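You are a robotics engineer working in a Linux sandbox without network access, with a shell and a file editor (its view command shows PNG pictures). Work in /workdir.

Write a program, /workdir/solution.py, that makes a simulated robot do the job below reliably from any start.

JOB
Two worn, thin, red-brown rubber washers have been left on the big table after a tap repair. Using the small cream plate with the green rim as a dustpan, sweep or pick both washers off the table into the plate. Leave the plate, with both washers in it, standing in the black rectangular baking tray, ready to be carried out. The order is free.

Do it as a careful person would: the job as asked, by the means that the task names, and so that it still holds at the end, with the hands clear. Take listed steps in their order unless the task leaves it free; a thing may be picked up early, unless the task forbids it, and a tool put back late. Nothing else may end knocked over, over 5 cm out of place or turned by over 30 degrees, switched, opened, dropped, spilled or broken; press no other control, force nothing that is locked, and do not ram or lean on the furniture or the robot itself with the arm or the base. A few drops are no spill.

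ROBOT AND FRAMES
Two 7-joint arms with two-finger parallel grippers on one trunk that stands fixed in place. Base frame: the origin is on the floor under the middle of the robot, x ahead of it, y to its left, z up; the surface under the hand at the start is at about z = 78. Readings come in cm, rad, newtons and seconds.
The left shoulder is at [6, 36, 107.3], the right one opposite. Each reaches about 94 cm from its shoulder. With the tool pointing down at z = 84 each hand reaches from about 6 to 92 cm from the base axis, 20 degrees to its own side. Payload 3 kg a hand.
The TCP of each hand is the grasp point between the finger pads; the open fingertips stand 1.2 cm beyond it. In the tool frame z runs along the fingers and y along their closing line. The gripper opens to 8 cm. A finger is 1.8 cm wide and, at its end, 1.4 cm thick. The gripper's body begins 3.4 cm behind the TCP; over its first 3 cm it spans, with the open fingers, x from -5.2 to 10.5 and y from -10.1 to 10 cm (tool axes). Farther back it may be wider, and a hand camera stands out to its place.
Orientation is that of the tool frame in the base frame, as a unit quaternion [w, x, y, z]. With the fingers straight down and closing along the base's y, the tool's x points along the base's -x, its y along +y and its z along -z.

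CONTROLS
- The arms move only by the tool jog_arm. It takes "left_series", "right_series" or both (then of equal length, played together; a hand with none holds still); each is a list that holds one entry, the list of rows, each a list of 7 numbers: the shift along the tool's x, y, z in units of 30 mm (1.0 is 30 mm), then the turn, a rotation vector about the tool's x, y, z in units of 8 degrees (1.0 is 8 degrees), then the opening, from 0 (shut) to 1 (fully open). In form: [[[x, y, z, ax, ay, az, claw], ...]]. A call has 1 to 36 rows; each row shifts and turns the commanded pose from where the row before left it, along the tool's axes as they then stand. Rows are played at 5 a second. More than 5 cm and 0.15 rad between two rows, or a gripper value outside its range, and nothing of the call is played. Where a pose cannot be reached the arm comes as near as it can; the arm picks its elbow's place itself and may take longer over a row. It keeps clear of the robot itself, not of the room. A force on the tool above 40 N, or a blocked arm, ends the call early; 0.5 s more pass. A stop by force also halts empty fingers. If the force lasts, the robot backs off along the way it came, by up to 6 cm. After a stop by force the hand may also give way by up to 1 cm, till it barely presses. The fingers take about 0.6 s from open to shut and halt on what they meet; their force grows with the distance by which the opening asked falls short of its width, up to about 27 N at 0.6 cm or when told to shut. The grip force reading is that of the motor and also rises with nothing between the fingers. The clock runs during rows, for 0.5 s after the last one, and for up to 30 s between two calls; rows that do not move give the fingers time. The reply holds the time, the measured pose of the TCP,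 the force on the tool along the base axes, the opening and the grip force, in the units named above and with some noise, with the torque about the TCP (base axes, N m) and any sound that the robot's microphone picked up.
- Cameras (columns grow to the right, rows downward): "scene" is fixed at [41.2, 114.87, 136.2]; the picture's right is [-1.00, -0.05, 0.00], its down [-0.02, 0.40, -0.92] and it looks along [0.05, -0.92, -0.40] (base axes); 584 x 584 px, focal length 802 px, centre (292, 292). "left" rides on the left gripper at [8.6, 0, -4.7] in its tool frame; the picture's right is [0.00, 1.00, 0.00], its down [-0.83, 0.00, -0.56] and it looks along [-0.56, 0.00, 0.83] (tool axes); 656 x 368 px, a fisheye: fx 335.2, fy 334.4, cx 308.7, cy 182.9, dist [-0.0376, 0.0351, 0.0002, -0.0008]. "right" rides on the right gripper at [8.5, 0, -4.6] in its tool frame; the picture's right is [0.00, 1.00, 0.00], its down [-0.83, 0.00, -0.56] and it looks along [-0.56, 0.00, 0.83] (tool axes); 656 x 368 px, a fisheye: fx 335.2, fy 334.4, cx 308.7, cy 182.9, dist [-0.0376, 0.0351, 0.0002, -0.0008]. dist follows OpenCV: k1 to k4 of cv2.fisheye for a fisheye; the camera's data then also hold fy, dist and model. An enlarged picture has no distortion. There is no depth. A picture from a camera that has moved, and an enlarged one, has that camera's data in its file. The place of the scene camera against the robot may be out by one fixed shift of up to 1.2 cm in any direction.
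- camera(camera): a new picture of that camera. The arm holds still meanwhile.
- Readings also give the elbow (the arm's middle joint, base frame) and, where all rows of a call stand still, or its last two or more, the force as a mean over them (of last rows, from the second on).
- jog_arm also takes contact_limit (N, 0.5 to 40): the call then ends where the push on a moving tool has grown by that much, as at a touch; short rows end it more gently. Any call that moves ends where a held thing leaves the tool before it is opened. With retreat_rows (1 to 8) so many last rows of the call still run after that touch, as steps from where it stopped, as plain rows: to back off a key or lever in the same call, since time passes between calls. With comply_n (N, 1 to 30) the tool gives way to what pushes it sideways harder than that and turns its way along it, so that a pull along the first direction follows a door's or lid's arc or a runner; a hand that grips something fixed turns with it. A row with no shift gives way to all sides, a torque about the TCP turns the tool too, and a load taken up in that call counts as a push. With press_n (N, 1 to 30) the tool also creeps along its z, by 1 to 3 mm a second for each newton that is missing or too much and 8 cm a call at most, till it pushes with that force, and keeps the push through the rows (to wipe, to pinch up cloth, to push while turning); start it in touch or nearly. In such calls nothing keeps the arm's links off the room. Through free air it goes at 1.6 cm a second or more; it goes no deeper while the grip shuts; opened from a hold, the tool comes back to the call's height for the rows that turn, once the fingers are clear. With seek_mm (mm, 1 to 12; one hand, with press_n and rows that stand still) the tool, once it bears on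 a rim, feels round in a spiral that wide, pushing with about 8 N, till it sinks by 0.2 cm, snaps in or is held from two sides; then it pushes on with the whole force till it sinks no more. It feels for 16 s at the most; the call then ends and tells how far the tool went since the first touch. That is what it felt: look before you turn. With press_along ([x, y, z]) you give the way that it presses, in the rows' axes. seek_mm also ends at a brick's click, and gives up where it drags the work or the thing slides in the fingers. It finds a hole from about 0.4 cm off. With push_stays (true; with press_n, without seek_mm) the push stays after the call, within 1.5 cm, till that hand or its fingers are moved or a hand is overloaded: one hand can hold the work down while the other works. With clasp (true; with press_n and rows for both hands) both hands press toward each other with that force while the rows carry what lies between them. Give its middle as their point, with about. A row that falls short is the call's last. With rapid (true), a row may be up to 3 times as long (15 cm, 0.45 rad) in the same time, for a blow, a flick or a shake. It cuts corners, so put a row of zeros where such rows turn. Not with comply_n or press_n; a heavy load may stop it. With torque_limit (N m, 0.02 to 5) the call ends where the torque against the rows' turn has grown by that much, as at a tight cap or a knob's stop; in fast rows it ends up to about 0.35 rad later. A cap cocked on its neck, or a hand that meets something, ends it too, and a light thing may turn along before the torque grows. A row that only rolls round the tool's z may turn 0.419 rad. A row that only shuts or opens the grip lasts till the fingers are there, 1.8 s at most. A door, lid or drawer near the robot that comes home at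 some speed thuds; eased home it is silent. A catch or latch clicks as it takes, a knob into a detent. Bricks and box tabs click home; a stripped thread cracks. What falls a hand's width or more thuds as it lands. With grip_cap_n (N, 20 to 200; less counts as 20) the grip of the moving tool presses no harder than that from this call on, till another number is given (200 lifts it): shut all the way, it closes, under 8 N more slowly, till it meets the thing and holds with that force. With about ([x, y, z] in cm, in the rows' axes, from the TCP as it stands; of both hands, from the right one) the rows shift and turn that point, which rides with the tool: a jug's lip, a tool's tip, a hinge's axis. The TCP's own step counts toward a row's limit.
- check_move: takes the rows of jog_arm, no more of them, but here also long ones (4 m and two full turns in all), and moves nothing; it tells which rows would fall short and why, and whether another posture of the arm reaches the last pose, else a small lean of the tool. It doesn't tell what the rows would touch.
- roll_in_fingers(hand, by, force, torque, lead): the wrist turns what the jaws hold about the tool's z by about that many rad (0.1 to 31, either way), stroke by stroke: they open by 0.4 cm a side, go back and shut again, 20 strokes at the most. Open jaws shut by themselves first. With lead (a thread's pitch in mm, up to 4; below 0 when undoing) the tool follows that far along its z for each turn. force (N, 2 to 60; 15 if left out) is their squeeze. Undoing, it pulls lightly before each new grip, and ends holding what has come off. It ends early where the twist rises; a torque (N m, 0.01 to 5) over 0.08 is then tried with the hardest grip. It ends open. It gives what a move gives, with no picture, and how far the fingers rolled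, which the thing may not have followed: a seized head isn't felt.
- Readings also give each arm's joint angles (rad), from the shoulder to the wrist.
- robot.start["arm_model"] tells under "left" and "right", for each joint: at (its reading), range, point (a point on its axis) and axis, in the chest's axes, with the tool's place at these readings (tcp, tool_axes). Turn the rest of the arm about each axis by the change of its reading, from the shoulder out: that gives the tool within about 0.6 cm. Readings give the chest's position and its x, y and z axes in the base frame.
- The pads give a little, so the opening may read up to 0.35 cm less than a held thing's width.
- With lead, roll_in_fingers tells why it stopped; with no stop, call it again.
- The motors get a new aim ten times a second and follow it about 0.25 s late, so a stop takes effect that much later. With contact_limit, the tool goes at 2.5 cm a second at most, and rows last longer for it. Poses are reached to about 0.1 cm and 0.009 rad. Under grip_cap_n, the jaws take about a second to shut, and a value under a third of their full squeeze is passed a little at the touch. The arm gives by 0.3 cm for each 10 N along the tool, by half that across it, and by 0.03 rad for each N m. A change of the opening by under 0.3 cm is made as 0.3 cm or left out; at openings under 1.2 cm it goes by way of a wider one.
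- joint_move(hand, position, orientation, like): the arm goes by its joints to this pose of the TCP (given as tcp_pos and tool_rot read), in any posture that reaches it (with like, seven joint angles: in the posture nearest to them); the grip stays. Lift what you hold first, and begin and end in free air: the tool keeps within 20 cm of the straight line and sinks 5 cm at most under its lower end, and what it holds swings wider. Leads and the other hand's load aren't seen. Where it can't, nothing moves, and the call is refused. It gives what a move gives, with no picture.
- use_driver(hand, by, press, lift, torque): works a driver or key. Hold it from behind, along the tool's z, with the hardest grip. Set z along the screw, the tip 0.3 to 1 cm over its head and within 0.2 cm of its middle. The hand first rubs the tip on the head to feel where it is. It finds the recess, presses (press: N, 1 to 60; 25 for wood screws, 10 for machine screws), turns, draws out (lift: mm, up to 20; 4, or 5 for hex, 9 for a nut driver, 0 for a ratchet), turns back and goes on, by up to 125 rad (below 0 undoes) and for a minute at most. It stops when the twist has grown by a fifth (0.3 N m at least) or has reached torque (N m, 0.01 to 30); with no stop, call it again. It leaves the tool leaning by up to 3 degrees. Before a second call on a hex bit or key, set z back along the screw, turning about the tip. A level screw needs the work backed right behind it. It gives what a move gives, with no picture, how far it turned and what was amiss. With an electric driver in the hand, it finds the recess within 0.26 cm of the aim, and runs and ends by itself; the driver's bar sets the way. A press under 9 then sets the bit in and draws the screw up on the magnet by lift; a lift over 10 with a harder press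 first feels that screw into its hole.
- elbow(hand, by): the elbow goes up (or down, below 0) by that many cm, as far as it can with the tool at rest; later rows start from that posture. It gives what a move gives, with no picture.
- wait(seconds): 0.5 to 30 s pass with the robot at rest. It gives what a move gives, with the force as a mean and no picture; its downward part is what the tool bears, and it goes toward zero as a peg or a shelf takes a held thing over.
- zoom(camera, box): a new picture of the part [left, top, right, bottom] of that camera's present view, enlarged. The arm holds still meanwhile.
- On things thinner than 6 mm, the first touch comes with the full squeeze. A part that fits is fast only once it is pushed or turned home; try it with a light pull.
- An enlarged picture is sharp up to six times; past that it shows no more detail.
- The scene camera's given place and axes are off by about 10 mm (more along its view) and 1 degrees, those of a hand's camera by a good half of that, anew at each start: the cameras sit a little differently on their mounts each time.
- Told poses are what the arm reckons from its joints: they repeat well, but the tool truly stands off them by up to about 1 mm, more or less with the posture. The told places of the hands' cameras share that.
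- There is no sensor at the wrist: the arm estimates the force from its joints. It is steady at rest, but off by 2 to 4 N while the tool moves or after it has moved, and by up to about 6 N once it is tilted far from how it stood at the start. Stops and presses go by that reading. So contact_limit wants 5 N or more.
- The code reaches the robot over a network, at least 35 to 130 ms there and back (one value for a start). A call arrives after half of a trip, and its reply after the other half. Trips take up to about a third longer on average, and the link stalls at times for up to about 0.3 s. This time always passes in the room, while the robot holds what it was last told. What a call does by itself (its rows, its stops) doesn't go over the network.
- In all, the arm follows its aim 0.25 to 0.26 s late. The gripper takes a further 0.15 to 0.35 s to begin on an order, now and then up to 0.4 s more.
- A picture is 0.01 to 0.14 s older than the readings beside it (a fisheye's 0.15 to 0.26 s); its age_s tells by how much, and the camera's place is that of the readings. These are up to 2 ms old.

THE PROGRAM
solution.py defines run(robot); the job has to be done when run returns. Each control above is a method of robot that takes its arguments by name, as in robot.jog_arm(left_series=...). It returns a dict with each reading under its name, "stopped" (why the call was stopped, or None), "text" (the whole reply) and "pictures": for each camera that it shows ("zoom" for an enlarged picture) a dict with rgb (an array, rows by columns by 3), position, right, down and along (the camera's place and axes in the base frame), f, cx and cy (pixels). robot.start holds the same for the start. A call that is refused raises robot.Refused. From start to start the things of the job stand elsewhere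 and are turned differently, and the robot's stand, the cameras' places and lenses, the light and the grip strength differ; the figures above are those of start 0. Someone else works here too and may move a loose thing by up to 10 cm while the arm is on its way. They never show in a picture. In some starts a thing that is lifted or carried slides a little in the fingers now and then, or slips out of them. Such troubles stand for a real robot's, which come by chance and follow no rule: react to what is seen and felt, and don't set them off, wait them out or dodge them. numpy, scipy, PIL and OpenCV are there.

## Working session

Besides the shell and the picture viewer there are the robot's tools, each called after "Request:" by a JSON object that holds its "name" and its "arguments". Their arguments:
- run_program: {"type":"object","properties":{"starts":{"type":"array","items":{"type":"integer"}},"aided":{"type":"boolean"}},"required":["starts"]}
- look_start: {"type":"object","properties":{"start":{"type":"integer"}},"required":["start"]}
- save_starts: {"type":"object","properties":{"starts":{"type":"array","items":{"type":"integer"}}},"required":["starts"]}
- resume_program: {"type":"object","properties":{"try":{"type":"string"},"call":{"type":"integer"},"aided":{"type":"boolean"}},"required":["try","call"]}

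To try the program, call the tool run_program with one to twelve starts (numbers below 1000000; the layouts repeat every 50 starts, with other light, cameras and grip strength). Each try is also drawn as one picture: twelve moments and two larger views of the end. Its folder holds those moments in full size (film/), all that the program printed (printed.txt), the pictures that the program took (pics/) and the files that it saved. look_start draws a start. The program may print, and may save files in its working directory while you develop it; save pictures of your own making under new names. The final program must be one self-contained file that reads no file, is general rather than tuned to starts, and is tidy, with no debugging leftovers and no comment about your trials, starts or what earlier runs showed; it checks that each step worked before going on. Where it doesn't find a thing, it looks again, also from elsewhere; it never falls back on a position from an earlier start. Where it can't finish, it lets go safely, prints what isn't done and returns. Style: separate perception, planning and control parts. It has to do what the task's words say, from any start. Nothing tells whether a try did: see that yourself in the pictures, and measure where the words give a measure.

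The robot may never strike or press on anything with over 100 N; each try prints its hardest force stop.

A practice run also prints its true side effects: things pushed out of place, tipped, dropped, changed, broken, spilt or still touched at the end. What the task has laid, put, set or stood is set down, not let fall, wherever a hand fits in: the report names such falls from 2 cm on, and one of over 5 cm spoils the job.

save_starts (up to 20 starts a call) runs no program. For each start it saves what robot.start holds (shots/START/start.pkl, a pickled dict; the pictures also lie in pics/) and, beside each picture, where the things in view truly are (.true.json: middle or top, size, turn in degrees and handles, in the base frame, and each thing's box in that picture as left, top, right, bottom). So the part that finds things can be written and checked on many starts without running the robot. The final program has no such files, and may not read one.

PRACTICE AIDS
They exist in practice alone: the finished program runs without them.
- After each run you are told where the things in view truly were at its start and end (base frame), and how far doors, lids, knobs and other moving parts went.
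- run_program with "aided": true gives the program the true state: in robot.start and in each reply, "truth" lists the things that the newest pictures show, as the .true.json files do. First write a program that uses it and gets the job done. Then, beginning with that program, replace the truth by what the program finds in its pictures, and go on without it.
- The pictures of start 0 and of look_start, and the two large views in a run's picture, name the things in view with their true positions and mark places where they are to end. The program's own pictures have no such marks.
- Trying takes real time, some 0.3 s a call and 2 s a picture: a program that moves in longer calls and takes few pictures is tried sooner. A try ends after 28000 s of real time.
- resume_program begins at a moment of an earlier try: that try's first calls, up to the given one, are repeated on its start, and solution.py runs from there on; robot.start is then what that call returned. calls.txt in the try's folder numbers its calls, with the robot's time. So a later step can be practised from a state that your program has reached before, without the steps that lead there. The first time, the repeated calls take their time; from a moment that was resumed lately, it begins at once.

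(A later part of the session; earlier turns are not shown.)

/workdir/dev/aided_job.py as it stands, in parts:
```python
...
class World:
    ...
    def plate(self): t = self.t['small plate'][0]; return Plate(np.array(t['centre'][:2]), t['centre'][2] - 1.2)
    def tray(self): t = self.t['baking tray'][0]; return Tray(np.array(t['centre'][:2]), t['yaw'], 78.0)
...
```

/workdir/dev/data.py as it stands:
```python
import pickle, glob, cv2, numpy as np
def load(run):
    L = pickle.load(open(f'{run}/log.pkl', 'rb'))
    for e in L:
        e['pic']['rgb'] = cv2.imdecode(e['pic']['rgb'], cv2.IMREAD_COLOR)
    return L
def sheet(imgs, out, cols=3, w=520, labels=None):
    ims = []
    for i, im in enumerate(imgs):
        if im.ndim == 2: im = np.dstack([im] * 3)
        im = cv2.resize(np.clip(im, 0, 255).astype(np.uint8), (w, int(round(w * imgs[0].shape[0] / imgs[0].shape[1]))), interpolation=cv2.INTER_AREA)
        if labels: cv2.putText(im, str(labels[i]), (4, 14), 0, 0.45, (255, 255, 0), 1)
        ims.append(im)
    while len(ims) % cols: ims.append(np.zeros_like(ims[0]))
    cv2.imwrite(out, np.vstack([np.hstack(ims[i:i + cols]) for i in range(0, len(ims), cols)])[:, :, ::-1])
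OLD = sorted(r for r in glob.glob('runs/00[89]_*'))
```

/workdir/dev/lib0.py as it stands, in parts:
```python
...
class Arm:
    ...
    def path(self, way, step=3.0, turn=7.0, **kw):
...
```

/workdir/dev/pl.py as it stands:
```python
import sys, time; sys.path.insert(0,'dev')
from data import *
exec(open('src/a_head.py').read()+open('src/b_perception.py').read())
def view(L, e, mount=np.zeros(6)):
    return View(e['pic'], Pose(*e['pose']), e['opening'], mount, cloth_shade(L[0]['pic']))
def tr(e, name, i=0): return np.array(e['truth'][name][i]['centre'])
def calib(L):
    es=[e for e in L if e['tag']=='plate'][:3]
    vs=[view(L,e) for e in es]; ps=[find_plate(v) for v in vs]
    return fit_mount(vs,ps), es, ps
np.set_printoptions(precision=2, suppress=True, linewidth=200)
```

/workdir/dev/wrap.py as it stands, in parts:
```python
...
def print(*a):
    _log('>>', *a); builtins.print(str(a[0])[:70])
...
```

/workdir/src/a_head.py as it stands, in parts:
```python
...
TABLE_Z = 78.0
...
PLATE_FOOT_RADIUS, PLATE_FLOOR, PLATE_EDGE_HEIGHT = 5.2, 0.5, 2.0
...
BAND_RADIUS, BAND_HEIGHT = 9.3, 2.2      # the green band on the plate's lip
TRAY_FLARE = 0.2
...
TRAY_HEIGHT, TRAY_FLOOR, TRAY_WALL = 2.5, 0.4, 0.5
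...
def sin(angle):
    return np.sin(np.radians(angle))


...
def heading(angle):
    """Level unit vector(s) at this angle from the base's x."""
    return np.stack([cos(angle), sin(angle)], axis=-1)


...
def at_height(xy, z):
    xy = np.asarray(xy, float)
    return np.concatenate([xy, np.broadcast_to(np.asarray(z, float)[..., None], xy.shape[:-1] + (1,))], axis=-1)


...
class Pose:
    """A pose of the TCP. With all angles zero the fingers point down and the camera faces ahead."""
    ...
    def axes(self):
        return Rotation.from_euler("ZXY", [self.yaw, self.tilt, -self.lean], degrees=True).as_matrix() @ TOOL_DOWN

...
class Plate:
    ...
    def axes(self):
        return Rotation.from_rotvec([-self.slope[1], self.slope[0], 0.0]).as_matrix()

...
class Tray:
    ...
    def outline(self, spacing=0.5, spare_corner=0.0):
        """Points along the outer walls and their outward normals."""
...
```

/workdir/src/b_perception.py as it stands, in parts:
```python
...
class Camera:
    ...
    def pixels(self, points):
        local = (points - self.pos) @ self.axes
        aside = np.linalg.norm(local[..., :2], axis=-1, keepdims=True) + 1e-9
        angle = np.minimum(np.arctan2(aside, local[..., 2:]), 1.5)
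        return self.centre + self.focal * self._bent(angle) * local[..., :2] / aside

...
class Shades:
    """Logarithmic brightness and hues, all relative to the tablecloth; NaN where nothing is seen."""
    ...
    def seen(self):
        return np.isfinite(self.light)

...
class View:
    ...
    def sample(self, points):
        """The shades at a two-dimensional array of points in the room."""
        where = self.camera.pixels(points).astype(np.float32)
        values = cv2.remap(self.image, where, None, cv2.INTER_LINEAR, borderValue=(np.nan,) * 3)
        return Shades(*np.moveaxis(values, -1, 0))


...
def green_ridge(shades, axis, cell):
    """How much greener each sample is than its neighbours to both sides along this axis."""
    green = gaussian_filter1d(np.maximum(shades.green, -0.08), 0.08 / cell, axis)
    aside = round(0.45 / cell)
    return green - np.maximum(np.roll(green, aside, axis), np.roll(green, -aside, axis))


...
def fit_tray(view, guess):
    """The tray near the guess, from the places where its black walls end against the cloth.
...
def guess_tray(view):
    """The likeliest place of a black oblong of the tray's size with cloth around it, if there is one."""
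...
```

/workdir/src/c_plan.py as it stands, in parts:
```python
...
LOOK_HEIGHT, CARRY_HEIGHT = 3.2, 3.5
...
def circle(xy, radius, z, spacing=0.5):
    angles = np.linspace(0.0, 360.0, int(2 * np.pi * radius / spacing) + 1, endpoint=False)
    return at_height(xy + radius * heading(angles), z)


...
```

```bash
cd /workdir && python - <<'E'
import pickle,numpy as np
np.set_printoptions(precision=2,suppress=True,linewidth=200)
s=pickle.load(open('shots/0/start.pkl','rb'))
m=s['arm_model']['left']
print(m.keys() if isinstance(m,dict) else type(m))
for j in m['joints']: print({k:(np.round(v,2).tolist()) for k,v in j.items()})
print(m['tcp'],m['tool_axes'])
E
grep -n "fall short" runs/015_start10/log.txt | cut -c1-330 | head -6; sed -n '/^5[0-9] /,/^12[0-9] /p' runs/015_start10/log.txt | cut -c1-200 | grep -v picture | head -60
```

```text
dict_keys(['at', 'range', 'point', 'axis', 'slides', 'tcp', 'tool_axes'])
65:95 reach_for_plate/<genexpr>/can_follow t154 p[49.8, 30.3, 114.0] w7.97 F[0, 2, 0] q[2.3, -0.0, 1.2, 0.0]  !!  | left hand would fall short: row 8, 9, 10, 11, 12, 13, 14 (row 8: the arm is stretched; short by 7.7 cm and 0.1
85:122 reach_for_plate/<genexpr>/can_follow t199 p[50.0, 30.3, 114.0] w8.0 F[-1, 2, 0] q[2.3, -0.0, 1.2, 0.0]  !!  | left hand would fall short: row 8, 9, 10, 11, 12, 13, 14, 15 (row 8: the arm is stretched; short by 2.2 cm and
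86:123 reach_for_plate/<genexpr>/can_follow t199 p[50.0, 30.3, 114.0] w8.0 F[-1, 2, 0] q[2.3, -0.0, 1.2, 0.0]  !!  | left hand would fall short: row 8, 9, 10, 11, 12, 13, 14, 15 (row 8: the arm is stretched; short by 2.2 cm and
87:124 reach_for_plate/<genexpr>/can_follow t199 p[50.0, 30.3, 114.0] w8.0 F[-1, 2, 0] q[2.3, -0.0, 1.2, 0.0]  !!  | left hand would fall short: row 8, 9, 10, 11, 12, 13, 14, 15 (row 8: the arm is stretched; short by 2.2 cm and
88:125 reach_for_plate/<genexpr>/can_follow t199 p[50.0, 30.3, 114.0] w8.0 F[-1, 2, 0] q[2.3, -0.0, 1.2, 0.0]  !!  | left hand would fall short: row 8, 9, 10, 11, 12, 13, 14, 15 (row 8: the arm is stretched; short by 2.2 cm and
108:152 reach_for_plate/<genexpr>/can_follow t245 p[49.6, 30.1, 114.3] w8.0 F[-1, 2, 0] q[2.3, -0.1, 1.2, 0.1]  !!  | left hand would fall short: row 8, 9, 10, 11, 12, 13, 14, 15 (row 8: the arm is stretched; short by 2.6 cm and
50 fetch_washer/lay_washer_down/move t82 p[57.1, -23.4, 80.0] w2.23 F[-1, 2, 0] q[1.0, -0.4, 1.1, -0.4] washer(56.0,12.2,78.1)/0 washer(57.1,-23.3,78.9)/0 
51 fetch_washer/lay_washer_down/set_opening t84 p[57.1, -23.4, 80.0] w2.83 F[-1, 2, 1] q[0.9, -0.4, 1.1, -0.4] washer(56.0,12.2,78.1)/0 washer(57.1,-23.3,78.6)/0 
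53 look_from/travel/move t88 p[57.1, -23.3, 93.0] w2.83 F[0, 1, 0] q[1.0, -0.3, 1.2, -0.4]  
54 look_from/travel/set_opening t89 p[57.1, -23.3, 93.0] w8.0 F[-1, 1, 0] q[1.0, -0.3, 1.2, -0.4]  
56 look_from/travel/move t92 p[52.6, -20.2, 102.0] w8.0 F[0, 2, 1] q[1.3, -0.2, 1.2, 0.1]  
59 reach_for_washer/travel/set_opening t95 p[52.6, -20.2, 102.0] w4.2 F[1, 2, 1] q[1.3, -0.2, 1.2, 0.1]  
61 reach_for_washer/travel/move t99 p[56.1, 12.5, 93.0] w4.2 F[0, 1, 0] q[2.2, -0.1, 0.7, -1.0]  
62 reach_for_washer/travel/move t100 p[56.1, 12.4, 91.3] w4.2 F[0, 1, 1] q[2.2, -0.1, 0.7, -1.0]  
65 reach_for_washer/travel/move t104 p[56.0, 12.4, 82.5] w4.2 F[0, 1, 2] q[2.2, -0.2, 0.5, -0.9]  
68 fetch_washer/move t106 p[56.1, 12.3, 82.5] w4.2 F[0, 2, 1] q[2.2, -0.2, 0.5, -0.9]  
70 fetch_washer/feel_down t109 p[56.0, 12.3, 80.1] w4.2 F[0, 1, 2] q[2.2, -0.3, 0.5, -0.9]  
72 fetch_washer/feel_down t113 p[56.2, 12.2, 79.2] w4.2 F[-1, 2, 0] q[2.2, -0.3, 0.5, -0.9]  !! stopped in row 13 (left hand): the force on the tool changed by as much as was asked; the 
73 fetch_washer/set_opening t115 p[56.1, 12.3, 79.2] w2.23 F[-1, 2, 0] q[2.2, -0.3, 0.5, -0.9] washer(56.1,12.2,78.2)/1 washer(57.1,-23.3,78.6)/0 
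75 fetch_washer/move t117 p[56.1, 12.3, 82.7] w2.23 F[1, 2, 1] q[2.2, -0.2, 0.5, -0.9] washer(56.1,12.2,81.7)/1 washer(57.1,-23.3,78.6)/0 
76 fetch_washer/move t125 p[54.6, -25.7, 82.6] w2.22 F[0, 1, 0] q[0.9, -0.5, 1.1, -1.7] washer(54.4,-25.7,81.4)/0 washer(57.1,-23.3,78.6)/0 
80 fetch_washer/lay_washer_down/feel_down t129 p[54.6, -25.7, 80.3] w2.22 F[0, 2, 1] q[0.9, -0.5, 1.1, -1.7] washer(54.4,-25.8,79.1)/0 washer(57.1,-23.3,78.6)/0 
81 lay_washer_down/feel_down/settle t130 p[54.6, -25.7, 80.4] w2.22 F[0, 2, 1] q[0.9, -0.5, 1.1, -1.7] washer(54.4,-25.7,79.1)/0 washer(57.1,-23.3,78.6)/0 
82 fetch_washer/lay_washer_down/feel_down t133 p[54.6, -25.7, 79.9] w2.22 F[-1, 1, 1] q[0.9, -0.5, 1.1, -1.7] washer(54.4,-25.8,78.7)/0 washer(57.1,-23.3,78.6)/0 !! stopped in row 10 (left hand): the 
83 fetch_washer/lay_washer_down/move t133 p[54.6, -25.7, 80.1] w2.22 F[-1, 0, 1] q[0.9, -0.5, 1.1, -1.7] washer(54.4,-25.8,78.9)/0 washer(57.1,-23.3,78.6)/0 
84 fetch_washer/lay_washer_down/set_opening t134 p[54.6, -25.7, 80.1] w2.82 F[-1, 0, 1] q[0.9, -0.5, 1.1, -1.7] washer(54.4,-25.8,78.6)/0 washer(57.1,-23.3,78.6)/0 
86 look_from/travel/move t139 p[54.5, -25.7, 93.1] w2.82 F[0, 2, -1] q[0.9, -0.5, 1.3, -1.7]  
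87 look_from/travel/set_opening t140 p[54.6, -25.7, 93.0] w7.97 F[-1, 2, 0] q[0.9, -0.5, 1.3, -1.7]  
89 look_from/travel/move t147 p[52.4, -20.1, 102.0] w7.97 F[1, 2, 0] q[1.3, -0.2, 1.2, 0.1]  
92 look_from/travel/move t153 p[49.8, 30.3, 114.0] w7.97 F[0, 2, 0] q[2.3, -0.0, 1.2, 0.0]  
95 reach_for_plate/<genexpr>/can_follow t154 p[49.8, 30.3, 114.0] w7.97 F[0, 2, 0] q[2.3, -0.0, 1.2, 0.0]  !!  | left hand would fall short: row 8, 9, 10, 11, 12, 13, 14 (row 8: the arm is stretched; 
96 reach_for_plate/<genexpr>/can_follow t154 p[49.8, 30.3, 114.0] w7.97 F[0, 2, 0] q[2.3, -0.0, 1.2, 0.0]  !!  | every row is in reach
97 reach_for_plate/travel/set_opening t156 p[49.8, 30.3, 114.0] w6.47 F[0, 2, 0] q[2.3, -0.0, 1.2, 0.0]  
99 reach_for_plate/travel/move t163 p[50.2, -25.6, 93.0] w6.47 F[0, 2, 0] q[1.2, -0.3, 1.1, -0.5]  
100 reach_for_plate/travel/move t165 p[50.2, -25.7, 82.9] w6.47 F[0, 2, 1] q[1.3, -0.4, 0.9, -0.4]  
103 move_plate/take_plate/move t167 p[50.3, -25.5, 82.9] w6.47 F[0, 2, 1] q[1.3, -0.4, 0.9, -0.4]  
105 move_plate/take_plate/feel_down t170 p[50.2, -25.5, 80.3] w6.47 F[-1, 1, 1] q[1.2, -0.4, 0.9, -0.4]  
107 move_plate/take_plate/feel_down t174 p[50.3, -25.6, 79.8] w6.47 F[-1, 2, 2] q[1.2, -0.4, 0.9, -0.4] plate(57.2,-25.8,79.2)/0 washer(54.4,-25.8,78.6)/0 washer(57.1,-23.4,78.6)/0 !! stopped in row 1
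108 move_plate/take_plate/move t176 p[51.6, -25.6, 79.8] w6.43 F[-2, 2, 4] q[1.2, -0.4, 0.9, -0.5] plate(58.4,-25.9,79.2)/0 washer(55.8,-25.8,78.6)/0 washer(58.4,-23.4,78.6)/0 
109 move_plate/take_plate/move_while_opening t180 p[50.1, -25.5, 80.1] w3.34 F[0, 2, 1] q[1.3, -0.4, 0.9, -0.4] plate(57.7,-25.4,79.3)/1 washer(54.6,-25.6,78.8)/1 washer(57.5,-23.0,78.8)/1 
110 move_plate/take_plate/set_opening t181 p[50.1, -25.5, 80.1] w3.32 F[0, 2, 0] q[1.3, -0.4, 0.9, -0.4]  
112 move_plate/take_plate/move_while_opening t184 p[50.2, -25.5, 80.1] w6.52 F[0, 1, 1] q[1.3, -0.4, 0.9, -0.4] plate(57.6,-25.4,79.2)/0 washer(54.6,-25.6,78.6)/0 washer(57.5,-23.0,78.6)/0 
>> Setback: the finger did not get under the plate's lip.
113 recover/move t187 p[50.2, -25.5, 93.0] w6.52 F[0, 2, 0] q[1.3, -0.3, 1.1, -0.5]  
114 look_from/travel/set_opening t189 p[50.2, -25.5, 93.0] w8.0 F[0, 2, 0] q[1.3, -0.3, 1.1, -0.5]  
116 look_from/travel/move t192 p[52.7, -20.0, 102.0] w8.0 F[-1, 0, 1] q[1.3, -0.2, 1.2, 0.1]  
119 look_from/travel/move t198 p[49.9, 30.3, 114.0] w8.0 F[-1, 2, 0] q[2.3, -0.0, 1.2, 0.0]  Traceback (most recent call last):
  File "<stdin>", line 6, in <module>
KeyError: 'joints'
```

```bash
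cd /workdir && python - <<'E'
import pickle,numpy as np
np.set_printoptions(precision=2,suppress=True,linewidth=200)
s=pickle.load(open('shots/0/start.pkl','rb'))
m=s['arm_model']['left']
for k,v in m.items(): print(k,np.round(np.array(v,float),2).tolist())
P=np.array(m['point']);print(np.linalg.norm(np.diff(P,axis=0),axis=1),np.linalg.norm(P-m['tcp'],axis=1))
E
grep -n "fall short" -r runs/015_start10/calls.txt | head -2 | cut -c1-400
```

```text
at [0.4, -0.12, 0.1, 2.24, 0.01, 1.02, 0.48]
range [[-2.86, 2.86], [-1.73, 1.73], [-2.86, 2.86], [0.1, 3.04], [-2.86, 2.86], [-0.58, 3.12], [-3.65, 2.08]]
point [[6.0, 36.0, 0.0], [6.0, 36.0, 0.0], [2.57, 37.44, 31.38], [9.79, 33.56, 32.35], [42.5, 16.24, 19.22], [42.5, 16.24, 19.22], [50.29, 12.14, 8.52]]
axis [[0.0, 0.0, -1.0], [0.39, 0.92, 0.0], [0.11, -0.05, -0.99], [0.47, 0.88, 0.01], [-0.75, 0.4, 0.52], [0.47, 0.89, 0.0], [-0.0, 0.0, 1.0]]
slides [0.0, 0.0, 0.0, 0.0, 0.0, 0.0, 0.0]
tcp [50.29, 12.14, -1.48]
tool_axes [[-1.0, 0.0, -0.0], [0.0, 1.0, 0.0], [0.0, 0.0, -1.0]]
[ 0.   31.6   8.25 39.27  0.   13.86] [50.33 50.33 63.22 56.95 22.49 22.49 10.  ]
```

```bash
cd /workdir && python - <<'E'
import sys; sys.path.insert(0,'dev')
from data import *
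ims=[];lab=[]
for r in ['014_start5','015_start0','015_start1','015_start2','015_start3','015_start10','015_start21']:
    L=[e for e in load('runs/'+r) if e['tag']=='carry_plate']
    for e in (L[-3],L[-1]):
        ims.append(e['pic']['rgb']); lab.append(f"{r} {e['n']} yaw{e['pose'][1]:.0f} t{e['pose'][2]:.0f}")
sheet(ims,'dev/t.png',4,390,lab)
E
```

```text
Traceback (most recent call last):
  File "<stdin>", line 6, in <module>
IndexError: list index out of range
```

View /workdir/dev/t.png

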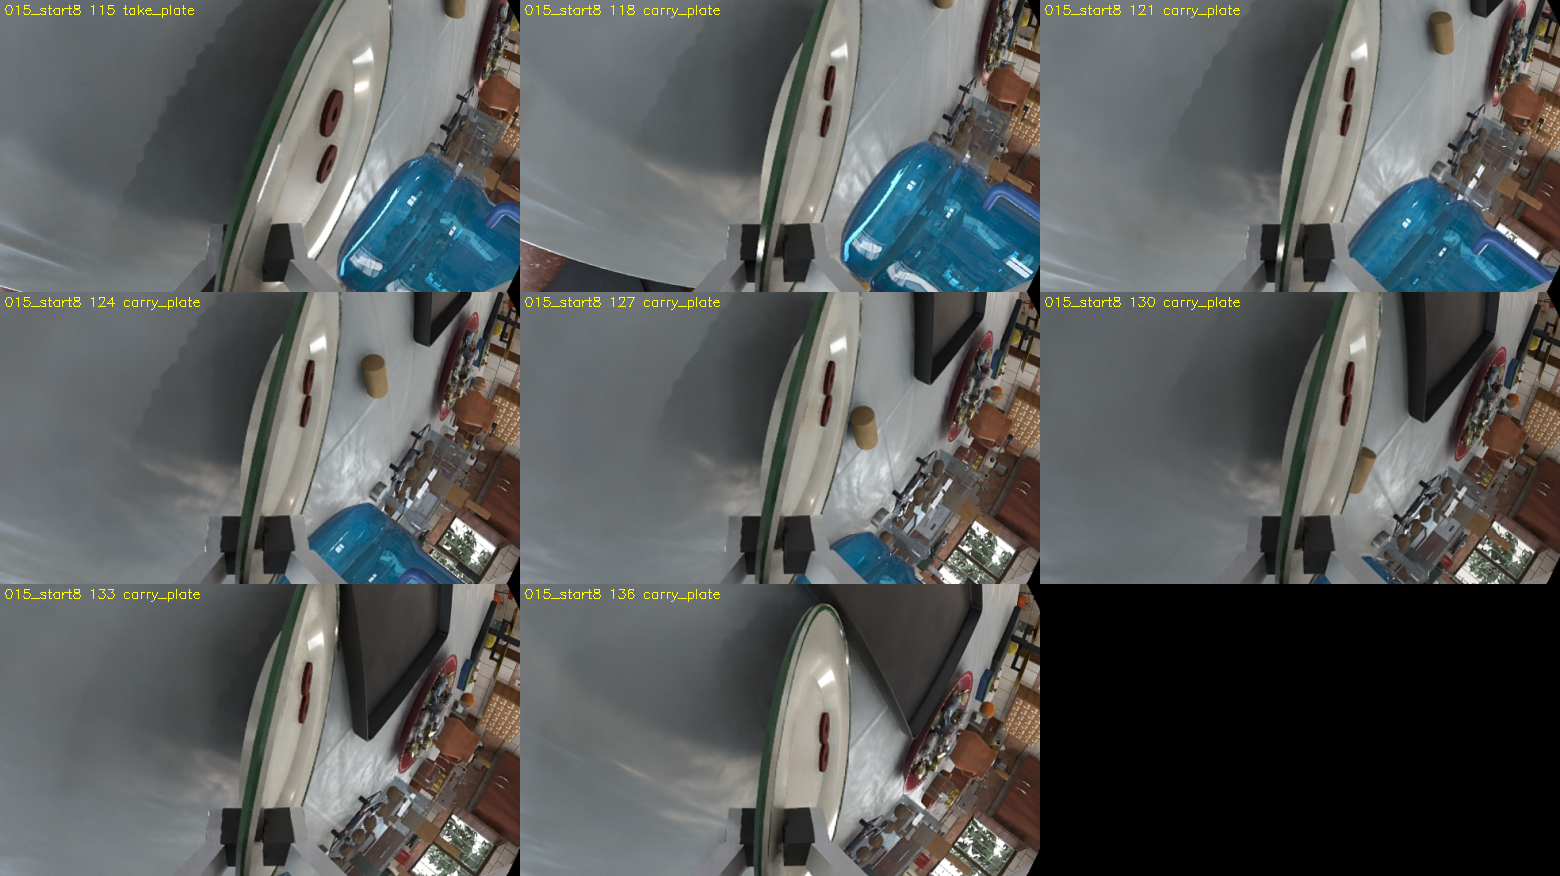

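```bash
cd /workdir && python - <<'E'
import sys; sys.path.insert(0,'dev')
from data import *
ims=[];lab=[]
for r in ['015_start0','015_start1','015_start2','015_start3','015_start10','015_start21']:
    L=[e for e in load('runs/'+r) if e['tag']=='carry_plate']
    for e in (L[-3],L[-1]):
        ims.append(e['pic']['rgb']); lab.append(f"{r} {e['n']} yaw{e['pose'][1]:.0f} t{e['pose'][2]:.0f}")
sheet(ims,'dev/t.png',4,390,lab)
E
```

```text
(no output)
```

View /workdir/dev/t.png

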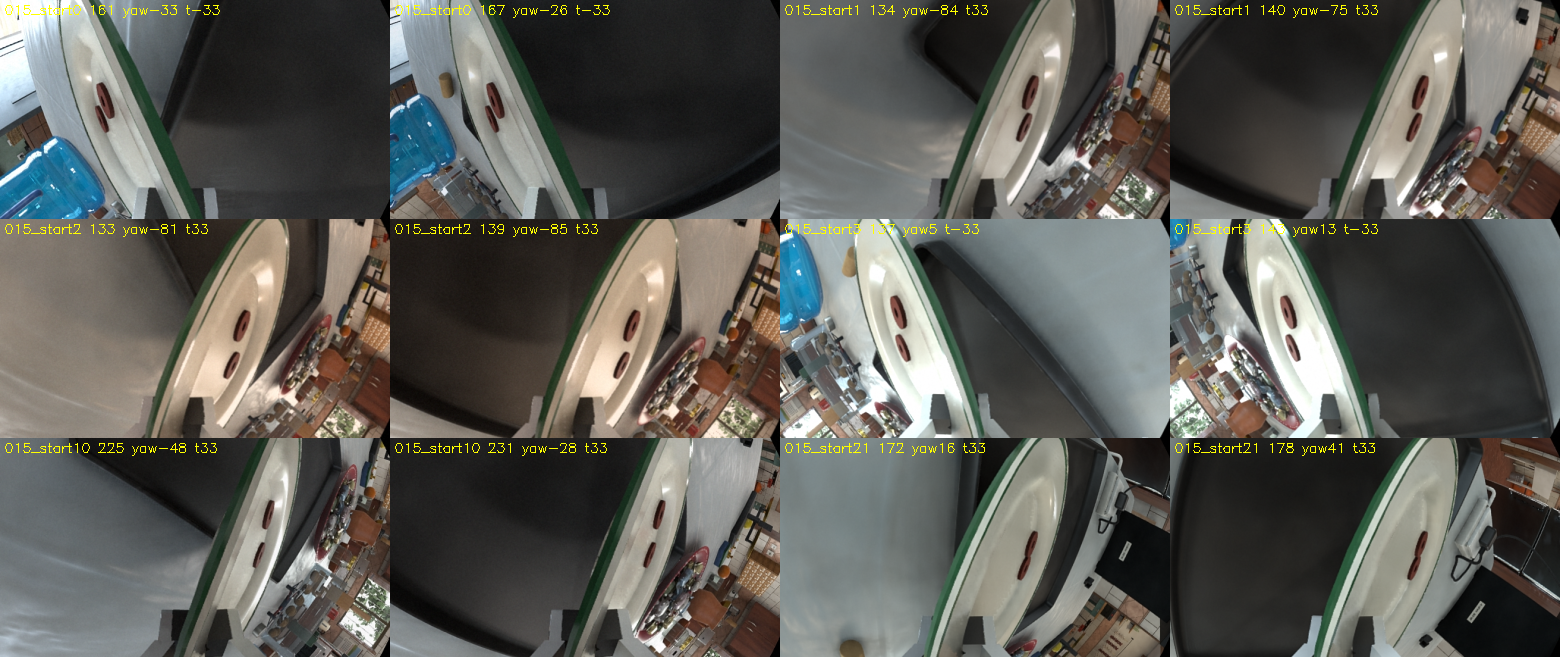

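```bash
cd /workdir && cat > dev/t1.py <<'E'
exec(open('dev/pl.py').read())
L=load('runs/015_start8')
es=[e for e in L if e['n']>144 and e['tag']=='tray_from_above'][:4]
ims=[]
for e in es:
    v=view(L,e,e['mount']); g=guess_tray(v); t=e['truth']['baking tray'][0]
    print(e['n'],g, fit_tray(v,g) if g else None, t['centre'],t.get('turn'))
    im=e['pic']['rgb'].copy()
    if g:
        tr_,_=fit_tray(v,g)
        for p in v.camera.pixels(at_height(tr_.outline()[0],TABLE_Z+2.5)): cv2.circle(im,tuple(np.int32(p)),1,(255,255,0),-1)
    ims.append(im)
sheet(ims,'dev/t.png',2,700)
E
python dev/t1.py
```

```text
154 Tray(xy=array([88., 11.]), yaw=78) (Tray(xy=array([88.38, 10.  ]), yaw=np.float64(77.45032768908634)), np.float64(0.37962962962962965)) [93.3, 12.8, 79.2] None
157 Tray(xy=array([89., 11.]), yaw=78) (Tray(xy=array([88.33, 10.28]), yaw=np.float64(77.30910377741039)), np.float64(0.3888888888888889)) [93.3, 12.8, 79.2] None
163 Tray(xy=array([88., 14.]), yaw=168) (Tray(xy=array([88., 14.]), yaw=168), 0.0) [93.3, 12.8, 79.2] None
166 Tray(xy=array([89., 11.]), yaw=78) (Tray(xy=array([88.45, 10.23]), yaw=np.float64(77.34400619804642)), np.float64(0.3888888888888889)) [93.3, 12.8, 79.2] None
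```

View /workdir/dev/t.png

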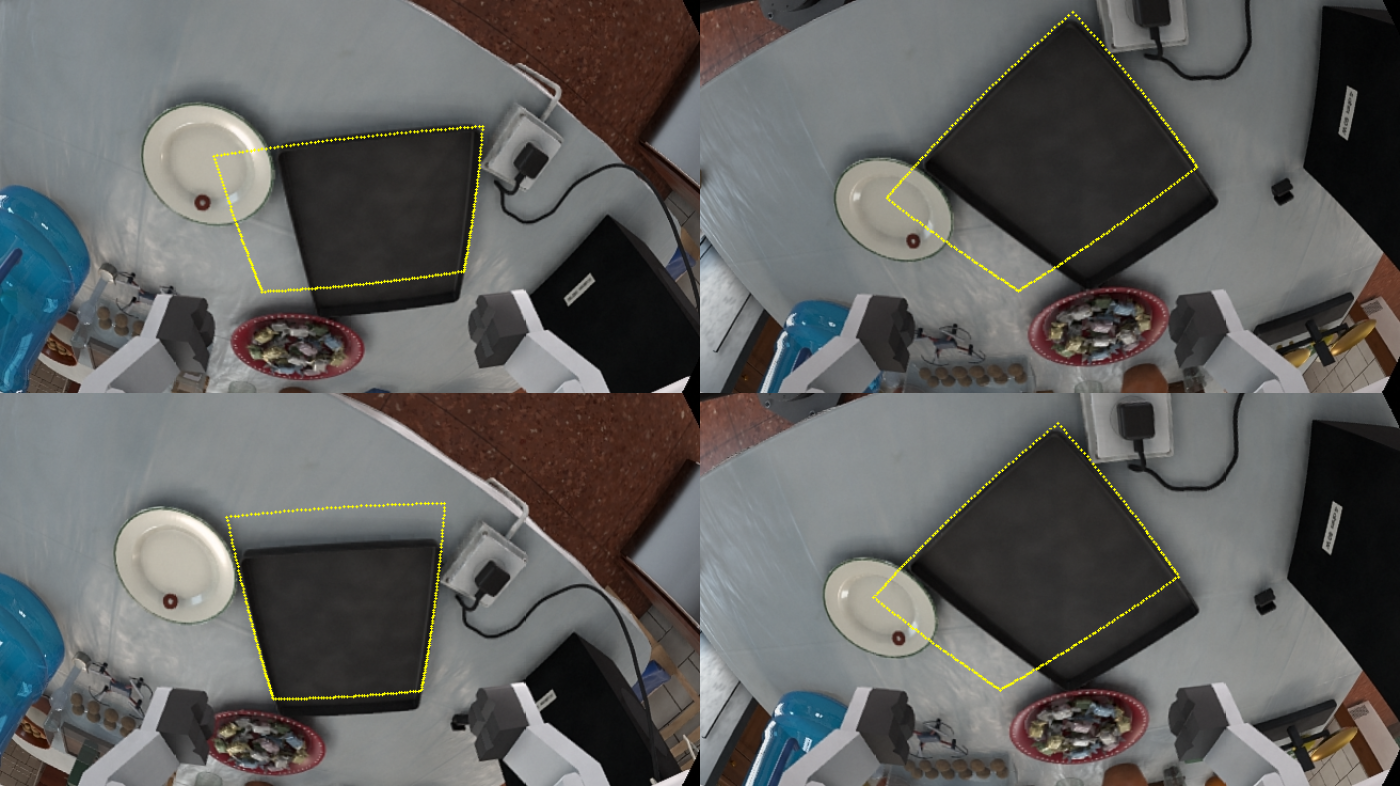

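```bash
cd /workdir && cut -c1-260 runs/016_start24/log.txt | grep -v "^left_\|^right_\|^chest\|^time" | head -30
cat > dev/t2.py <<'E'
exec(open('dev/pl.py').read())
def dists(before, after):
    def band(view):
        green = np.uint8(Shades(*np.moveaxis(view.image, -1, 0)).green > 0.15)
        return cv2.morphologyEx(green, cv2.MORPH_OPEN, np.ones((3, 3), np.uint8))
    _, labels, stats, _ = cv2.connectedComponentsWithStats(band(before))
    longest = labels == 1 + np.argmax(stats[1:, cv2.CC_STAT_HEIGHT]) if len(stats) > 1 else labels == 0
    return cv2.distanceTransform(1 - band(after), cv2.DIST_L2, 3)[longest], longest.sum()
for r in sorted(glob.glob('runs/01[45]_*')):
    L=load(r); ref=None; o=[]
    for e in L:
        if e['tag'] in('move_plate','carry_plate','take_plate'):
            v=view(L,e,e['mount']); t=e['truth']['small plate'][0]
            if ref is None or e['tag']=='take_plate': ref=v; o.append(f"|{dists(v,v)[1]}px φ{t['tilt']} w{e['opening']}"); continue
            d,n=dists(ref,v)
            o.append(f"{np.percentile(d,90):.0f}/φ{t['tilt']}")
    print(r[5:],' '.join(o))
E
python dev/t2.py
```

```text
left joints allow a turn about the tool's z of: [2.793, -3.491]
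stops so far: 1, the hardest at 41 N
stopped in row 11 (left hand): the force on the tool passed its limit at 41 N (the readings are from after the stop); the commanded pose is now the measured one
(35.0, 36.0) 0 0.0 q[-1.9, -0.1, 2.1, 3.0, 0.8, 0.1, -1.1] el[15.0, 30.0, 138.0] touch 0.01/-1.1['41'] -0.01/-0.4 -0.01/-0.2 -0.03/0.7
   close r2:16.2/-0.5['40'] r2:7.4/-0.1['43'] r4:15.1/-0.6['40'] r4:14.5/0.0['40', '40'] r12:15.5/16.3 r12:8.5/-0.6['43']
(35.0, 36.0) 0 4.5 q[-1.7, -0.2, 2.0, 3.0, 0.9, 0.1, -1.1] el[14.0, 28.0, 138.0] touch -0.05/-0.7 -0.03/2.7 -0.01/0.4 -0.05/-1.8
   close r2:12.4/-1.1['55'] r2:7.6/-0.4 r4:10.2/0.0['50'] r4:5.6/-0.2 r12:14.5/-0.7['44'] r12:10.3/-0.5
elbow time: 226.2 | left_tcp_pos: [35.0, 35.97, 82.31] | left_tool_rot: [0.002, 0.256, 0.967, 0.0] | left_contact_force: [0.5, -1.9, -0.4] | left_ft_torque: [0.3, 0.01, 0.05] | left_opening: 6.44 | left_grip_force: 0.0
(35.0, 36.0) -8 0.0 q[-1.4, -0.7, 1.8, 2.9, 1.5, 0.7, -1.5] el[9.0, 13.0, 130.0] touch 0.00/-0.9 -0.02/-0.7 -0.01/-1.0 -0.03/1.2
   close r2:2.8/-0.7['44'] r2:5.8/0.9['40'] r4:6.7/-0.1['40'] r4:4.1/3.7 r12:3.1/7.1 r12:3.1/0.3['40']
(35.0, 36.0) -8 4.5 q[-1.3, -0.7, 1.8, 2.9, 1.5, 0.6, -1.4] el[8.0, 14.0, 131.0] touch -0.03/1.0 0.01/-0.6 -0.03/0.5 0.01/-0.1
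   close r2:3.0/0.8 r2:6.0/4.0 r4:6.2/0.3 r4:2.6/0.0 r12:6.9/4.5 r12:2.8/4.1
(55.0, 15.0) 0 0.0 q[-1.6, -0.9, 2.1, 2.2, 1.1, 0.8, -1.2] el[15.0, 10.0, 124.0] touch -0.01/-0.3 -0.02/-1.1 -0.01/-0.5 -0.02/0.4
   close r2:5.2/4.7 r2:3.0/5.7 r4:3.4/6.2 r4:5.5/5.5 r12:2.9/6.7 r12:5.2/4.9
(55.0, 15.0) 0 4.5 q[-1.6, -0.9, 2.1, 2.2, 1.1, 0.7, -1.2] el[14.0, 9.0, 124.0] touch -0.00/0.9 -0.03/-0.8 -0.00/0.6 -0.01/0.5
   close r2:5.1/1.1 r2:4.2/2.5 r4:4.7/1.9 r4:4.3/2.2 r12:5.1/2.3 r12:2.3/1.6
014_start0 |5644px φ20 w0.45 41/φ30 41/φ29 40/φ29 40/φ29 40/φ29 30/φ20 27/φ20
014_start5 |3643px φ20 w0.55 0/φ20 0/φ20 0/φ20 0/φ20 0/φ20 0/φ20 0/φ20
015_start0 |5782px φ20 w0.45 1/φ20 0/φ20 0/φ20 0/φ20 4/φ18 4/φ18 4/φ18 1/φ18 1/φ18
015_start1 |3668px φ19 w0.56 0/φ20 0/φ20 0/φ20 0/φ20 0/φ20 0/φ20 0/φ21 0/φ20 0/φ20
015_start10 |4568px φ20 w0.49 0/φ21 1/φ21 0/φ22 0/φ21 0/φ21 0/φ21 1/φ21 0/φ21 0/φ21
015_start2 |2212px φ20 w0.49 0/φ20 1/φ20 0/φ20 0/φ20 0/φ20 0/φ20 0/φ20 0/φ20
015_start21 |2204px φ19 w0.49 18/φ29 17/φ28 20/φ29 |2569px φ20 w0.49 0/φ20 1/φ20 5/φ20 3/φ20 0/φ20 0/φ20 0/φ20
015_start24 
015_start3 |3118px φ20 w0.46 0/φ20 0/φ20 0/φ20 0/φ20 0/φ20 1/φ20 1/φ20 1/φ20 0/φ20
015_start8 |2973px φ20 w0.48 13/φ32 13/φ32 14/φ32 13/φ32 12/φ32 13/φ32 26/φ35
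```

```bash
cd /workdir && sed -i 's|o.append(f"{np.percentile(d,90):.0f}/φ{t\[.tilt.\]}")|o.append(f"{np.percentile(d,98):.0f}/{e[\x27opening\x27]*100:.0f}/φ{t[\x27tilt\x27]}")|' dev/t2.py && python dev/t2.py
cat > dev/t3.py <<'E'
exec(open('dev/pl.py').read()+open('src/c_plan.py').read())
def silhouette(view, points):
    return cv2.fillConvexPoly(np.zeros(view.image.shape[:2], np.uint8), cv2.convexHull(np.int32(view.camera.pixels(points))), 1) > 0
def mismatch(view, tray, pose, side, dbg=None):
    edge, normal = tray.outline(spacing=1.0, spare_corner=1.0)
    facing = np.sum((view.camera.pos[:2] - edge) * normal, axis=1) > TRAY_FLARE * (view.camera.pos[2] - TABLE_Z)
    offsets = np.array([-2.2,-1.8,-1.4,1.4,1.8,2.2])
    points = at_height(edge + (offsets[:, None] - facing * TRAY_FLARE * TRAY_HEIGHT)[..., None] * normal, TABLE_Z + ~facing * TRAY_HEIGHT)
    shades = view.sample(points)
    local = (points - view.camera.pos) @ pose.axes
    # hand side of the plate only
    free = (np.degrees(np.arctan2(side*local[...,1], np.hypot(local[...,0],local[...,2])))<-18).all(0) & shades.seen.all(0)
    return free, shades, points
rng=np.random.default_rng(0)
ims=[]
for r in ['015_start0','015_start1','015_start2','015_start3','015_start10','015_start21']:
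    L=load('runs/'+r); e0=[e for e in L if e['tag']=='tray_from_above'][-2]
    v=view(L,e0,e0['mount']); tray=fit_tray(v,guess_tray(v))[0]
    es=[e for e in L if e['tag']=='carry_plate']
    for e in (es[-3],es[-1]):
        v=view(L,e,e['mount']); pose=Pose(*e['pose']); sh=Shades(*np.moveaxis(v.image,-1,0))
        im=e['pic']['rgb'].copy(); im[sh.black]=(0,0,120); im[sh.cloth]=im[sh.cloth]//2+np.uint8([90,90,0])
        for z in (0,2.5):
            for p in v.camera.pixels(at_height(tray.outline()[0],TABLE_Z+z)): cv2.circle(im,tuple(np.int32(p)),2,(255,0,0) if z else (0,255,0),-1)
        side=int(np.sign(pose.tilt)); out=heading(pose.yaw-90*side)
        c=pose.pos[:2]-6.1*out
        pl=Plate(c,TABLE_Z+CARRY_HEIGHT+PLATE_FOOT_RADIUS*sin(20),tuple(-out*np.radians(20)))
        pl=Plate(c+0.4*out,pl.base,pl.slope)
        ring_=pl.band_centre+9.5*heading(np.arange(0,360,5.))@pl.axes.T[:2]
        for p in v.camera.pixels(ring_): cv2.circle(im,tuple(np.int32(p)),2,(255,0,255),-1)
        ims.append(im)
sheet(ims,'dev/t.png',4,390)
E
python dev/t3.py
```

```text
014_start0 |5644px φ20 w0.45 47/66/φ30 47/66/φ29 47/66/φ29 46/66/φ29 46/66/φ29 32/94/φ20 30/98/φ20
014_start5 |3643px φ20 w0.55 0/55/φ20 0/55/φ20 0/55/φ20 0/55/φ20 1/55/φ20 0/55/φ20 0/57/φ20
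015_start0 |5782px φ20 w0.45 2/45/φ20 2/45/φ20 1/45/φ20 1/45/φ20 7/42/φ18 6/42/φ18 7/42/φ18 4/42/φ18 4/42/φ18
015_start1 |3668px φ19 w0.56 1/53/φ20 1/53/φ20 1/53/φ20 1/53/φ20 1/53/φ20 1/53/φ20 1/53/φ21 1/53/φ20 1/53/φ20
015_start10 |4568px φ20 w0.49 1/48/φ21 4/48/φ21 1/48/φ22 1/48/φ21 2/48/φ21 1/48/φ21 2/48/φ21 2/48/φ21 1/48/φ21
015_start2 |2212px φ20 w0.49 1/48/φ20 2/49/φ20 1/48/φ20 1/48/φ20 1/49/φ20 1/49/φ20 0/49/φ20 0/49/φ20
015_start21 |2204px φ19 w0.49 24/56/φ29 23/56/φ28 35/56/φ29 |2569px φ20 w0.49 1/49/φ20 10/49/φ20 17/49/φ20 14/49/φ20 1/49/φ20 0/49/φ20 0/49/φ20
015_start24 
015_start3 |3118px φ20 w0.46 1/46/φ20 1/46/φ20 1/46/φ20 1/46/φ20 7/46/φ20 21/46/φ20 26/46/φ20 6/46/φ20 6/46/φ20
015_start8 |2973px φ20 w0.48 18/55/φ32 18/55/φ32 19/55/φ32 18/55/φ32 18/55/φ32 19/52/φ32 30/55/φ35
```

View /workdir/dev/t.png

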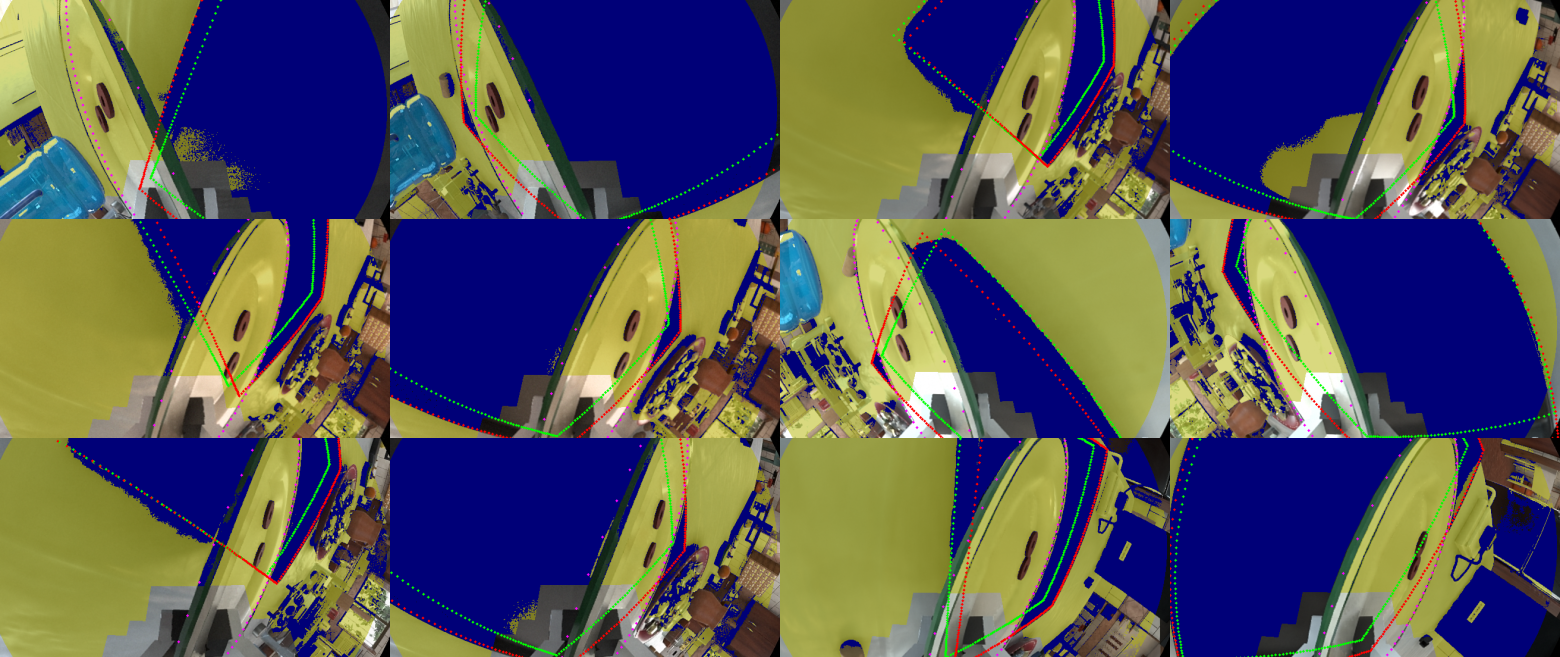

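```bash
cd /workdir && cat > dev/t4.py <<'E'
exec(open('dev/pl.py').read()+open('src/c_plan.py').read())
def held_plate(pose):
    side=int(np.sign(pose.tilt)); out=heading(pose.yaw-90*side)
    return Plate(pose.pos[:2]-5.7*out,pose.pos[2]-3.45,tuple(-out*np.radians(20)))
def droop(view, plate, grip):
    downhill = np.degrees(np.arctan2(plate.slope[1], plate.slope[0]))
    far = plate.band_centre + BAND_RADIUS * heading(downhill + np.arange(-50.0, 51.0, 4.0)) @ plate.axes.T[:2]
    angles = np.arange(-14.0, 35.0, 0.1)
    turns = Rotation.from_rotvec(np.outer(angles, at_height(heading(downhill + 90.0), 0.0)), degrees=True).as_matrix()
    ridge = np.nan_to_num(green_ridge(view.sample(grip + (far - grip) @ turns.transpose(0, 2, 1)), 0, 0.028))
    found = (ridge > 0.02).any(0)
    first = angles[(ridge > 0.02).argmax(axis=0)][found]
    return np.median(first) if found.any() else 99, np.percentile(first,75)-np.percentile(first,25), found.mean()
for r in sorted(glob.glob('runs/01[45]_*')):
    L=load(r); o=[]
    for e in L:
        if e['tag'] in('move_plate','carry_plate','take_plate'):
            v=view(L,e,e['mount']); t=e['truth']['small plate'][0]; pose=Pose(*e['pose'])
            d,s,f=droop(v,held_plate(pose),pose.pos)
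            o.append(f"{d:.1f}±{s:.0f}({f:.1f})/{t['tilt']-20}")
    print(r[5:],' '.join(o))
E
python dev/t4.py
```

```text
014_start0 -0.4±1(1.0)/0 11.2±17(1.0)/10 5.7±23(1.0)/9 11.1±22(1.0)/9 11.0±1(1.0)/9 11.0±1(1.0)/9 1.6±1(1.0)/0 1.5±2(1.0)/0
014_start5 -0.3±0(0.9)/0 0.2±7(0.9)/0 -0.3±1(0.8)/0 -0.4±6(0.9)/0 -0.3±3(1.0)/0 -0.2±12(1.0)/0 -10.3±11(1.0)/0 -6.6±12(1.0)/0
015_start0 -1.0±1(1.0)/0 -0.5±1(1.0)/0 -0.7±1(1.0)/0 -0.3±3(1.0)/0 -0.6±12(1.0)/0 -3.5±0(1.0)/-2 -3.3±0(1.0)/-2 -3.5±0(1.0)/-2 -3.6±0(1.0)/-2 -3.6±1(1.0)/-2
015_start1 -1.3±1(1.0)/-1 -0.5±26(1.0)/0 -0.4±1(1.0)/0 -0.2±1(1.0)/0 17.4±25(1.0)/0 -0.4±24(1.0)/0 -0.5±26(1.0)/0 -0.6±13(1.0)/1 -0.5±6(1.0)/0 -0.9±3(1.0)/0
015_start10 -0.5±0(1.0)/0 0.7±0(1.0)/1 0.4±0(1.0)/1 0.8±0(1.0)/2 0.5±0(1.0)/1 0.3±0(1.0)/1 0.2±7(1.0)/1 -3.2±10(1.0)/1 -6.9±7(1.0)/1 -0.6±5(1.0)/1
015_start2 23.0±13(0.9)/0 14.2±28(0.9)/0 20.6±28(0.9)/0 6.2±36(0.9)/0 -0.6±24(0.9)/0 -0.9±1(0.9)/0 -9.3±11(1.0)/0 -6.1±10(1.0)/0 -1.0±4(1.0)/0
015_start21 -1.0±0(1.0)/-1 9.2±0(1.0)/9 9.0±0(0.9)/8 9.1±0(1.0)/9 -1.3±0(1.0)/0 -0.5±0(0.9)/0 -0.3±16(1.0)/0 -0.6±1(1.0)/0 -0.8±0(1.0)/0 -1.2±9(1.0)/0 -1.0±0(1.0)/0 -0.9±0(1.0)/0
015_start24 
015_start3 -0.9±0(1.0)/0 -1.0±0(1.0)/0 -1.0±0(1.0)/0 -0.9±7(1.0)/0 -0.8±22(1.0)/0 8.5±21(1.0)/0 -0.3±18(1.0)/0 -0.8±19(1.0)/0 -1.4±1(1.0)/0 -3.3±9(1.0)/0
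015_start8 -1.0±0(1.0)/0 12.9±9(1.0)/12 13.1±1(1.0)/12 13.1±12(1.0)/12 13.2±14(1.0)/12 13.1±13(1.0)/12 13.3±6(1.0)/12 20.9±17(0.9)/15
```

```bash
cd /workdir && python - <<'E'
s=open('dev/t4.py').read()
a=s.index("    found = (ridge"); b=s.index("for r in sorted")
s=s[:a]+'''    from scipy.ndimage import maximum_filter1d
    score = gaussian_filter1d(np.clip(ridge, 0.0, 0.06).mean(axis=1), 4.0)
    i=score.argmax()
    return angles[i], score[i]*1000, score[np.abs(angles-angles[i])>3].max()*1000
'''+s[b:]
s=s.replace("{d:.1f}±{s:.0f}({f:.1f})","{d:.1f}({s:.0f}:{f:.0f})")
open('dev/t4.py','w').write(s)
E
python dev/t4.py
```

```text
014_start0 0.1(23:8)/0 12.0(29:10)/10 11.9(30:9)/9 11.8(29:10)/9 11.5(27:13)/9 11.3(23:13)/9 2.1(27:12)/0 2.9(14:11)/0
014_start5 0.2(30:14)/0 0.3(21:13)/0 0.1(20:10)/0 0.1(26:9)/0 0.4(33:9)/0 0.4(30:10)/0 0.4(30:10)/0 0.5(27:13)/0
015_start0 -0.6(27:8)/0 -0.1(28:8)/0 -0.3(30:8)/0 0.2(26:8)/0 -0.0(25:7)/0 -2.9(34:7)/-2 -2.8(35:8)/-2 -3.0(37:7)/-2 -3.1(31:12)/-2 -3.1(32:8)/-2
015_start1 -1.0(25:7)/-1 -0.3(23:8)/0 -0.3(22:7)/0 -0.1(22:8)/0 -0.3(14:7)/0 -0.4(14:8)/0 -0.1(28:8)/0 -0.0(24:8)/1 -0.3(18:9)/0 -0.3(13:11)/0
015_start10 0.1(39:8)/0 1.2(37:6)/1 0.9(38:7)/1 1.2(31:7)/2 0.9(30:7)/1 0.7(33:7)/1 0.7(33:8)/1 0.5(30:12)/1 0.6(25:8)/1 -0.0(23:9)/1
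015_start2 30.1(9:7)/0 -0.7(12:8)/0 34.4(9:7)/0 33.9(10:7)/0 -0.5(11:9)/0 -0.3(34:12)/0 -0.3(35:10)/0 -0.5(29:12)/0 -0.4(16:11)/0
015_start21 -0.6(37:9)/-1 9.7(36:11)/9 9.5(33:9)/8 9.6(34:9)/9 -0.8(32:9)/0 -0.0(36:8)/0 -0.0(19:11)/0 -0.1(32:10)/0 -0.2(44:10)/0 -0.4(48:10)/0 -0.2(43:10)/0 -0.2(37:15)/0
015_start24 
015_start3 -0.5(28:10)/0 -0.5(36:9)/0 -0.6(28:9)/0 -0.6(25:9)/0 -0.6(20:9)/0 -0.8(14:9)/0 -0.7(12:9)/0 -0.5(24:9)/0 -0.9(25:9)/0 -0.7(33:9)/0
015_start8 -0.6(25:9)/0 34.0(20:14)/12 34.9(21:15)/12 34.3(20:15)/12 34.3(21:15)/12 34.3(23:12)/12 34.1(21:11)/12 34.9(15:7)/15
```

```bash
cd /workdir && cat > dev/t5.py <<'E'
exec(open('dev/t4.py').read().split('def droop')[0])
ims=[];lab=[]
def strip(view, plate, grip):
    downhill = np.degrees(np.arctan2(plate.slope[1], plate.slope[0]))
    far = plate.band_centre + BAND_RADIUS * heading(downhill + np.arange(-70.0, 71.0, 0.5)) @ plate.axes.T[:2]
    angles = np.arange(-10.0, 22.0, 0.1)
    turns = Rotation.from_rotvec(np.outer(angles, at_height(heading(downhill + 90.0), 0.0)), degrees=True).as_matrix()
    return grip + (far - grip) @ turns.transpose(0, 2, 1)
for r,idx in (('015_start2',(0,2,4,8)),('015_start1',(4,9)),('015_start3',(6,)),('015_start8',(1,))):
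    L=load('runs/'+r); es=[e for e in L if e['tag'] in('carry_plate','take_plate')]
    for i in idx:
        e=es[i]; v=view(L,e,e['mount']); pose=Pose(*e['pose']); P=strip(v,held_plate(pose),pose.pos)
        ims.append(cv2.remap(e['pic']['rgb'],v.camera.pixels(P).astype(np.float32),None,cv2.INTER_LINEAR)); lab.append(r+str(i))
        ims.append(np.nan_to_num(v.sample(P).green)*800+100); lab.append('')
sheet(ims,'dev/t.png',8,195,lab)
E
python dev/t5.py
```

```text
(no output)
```

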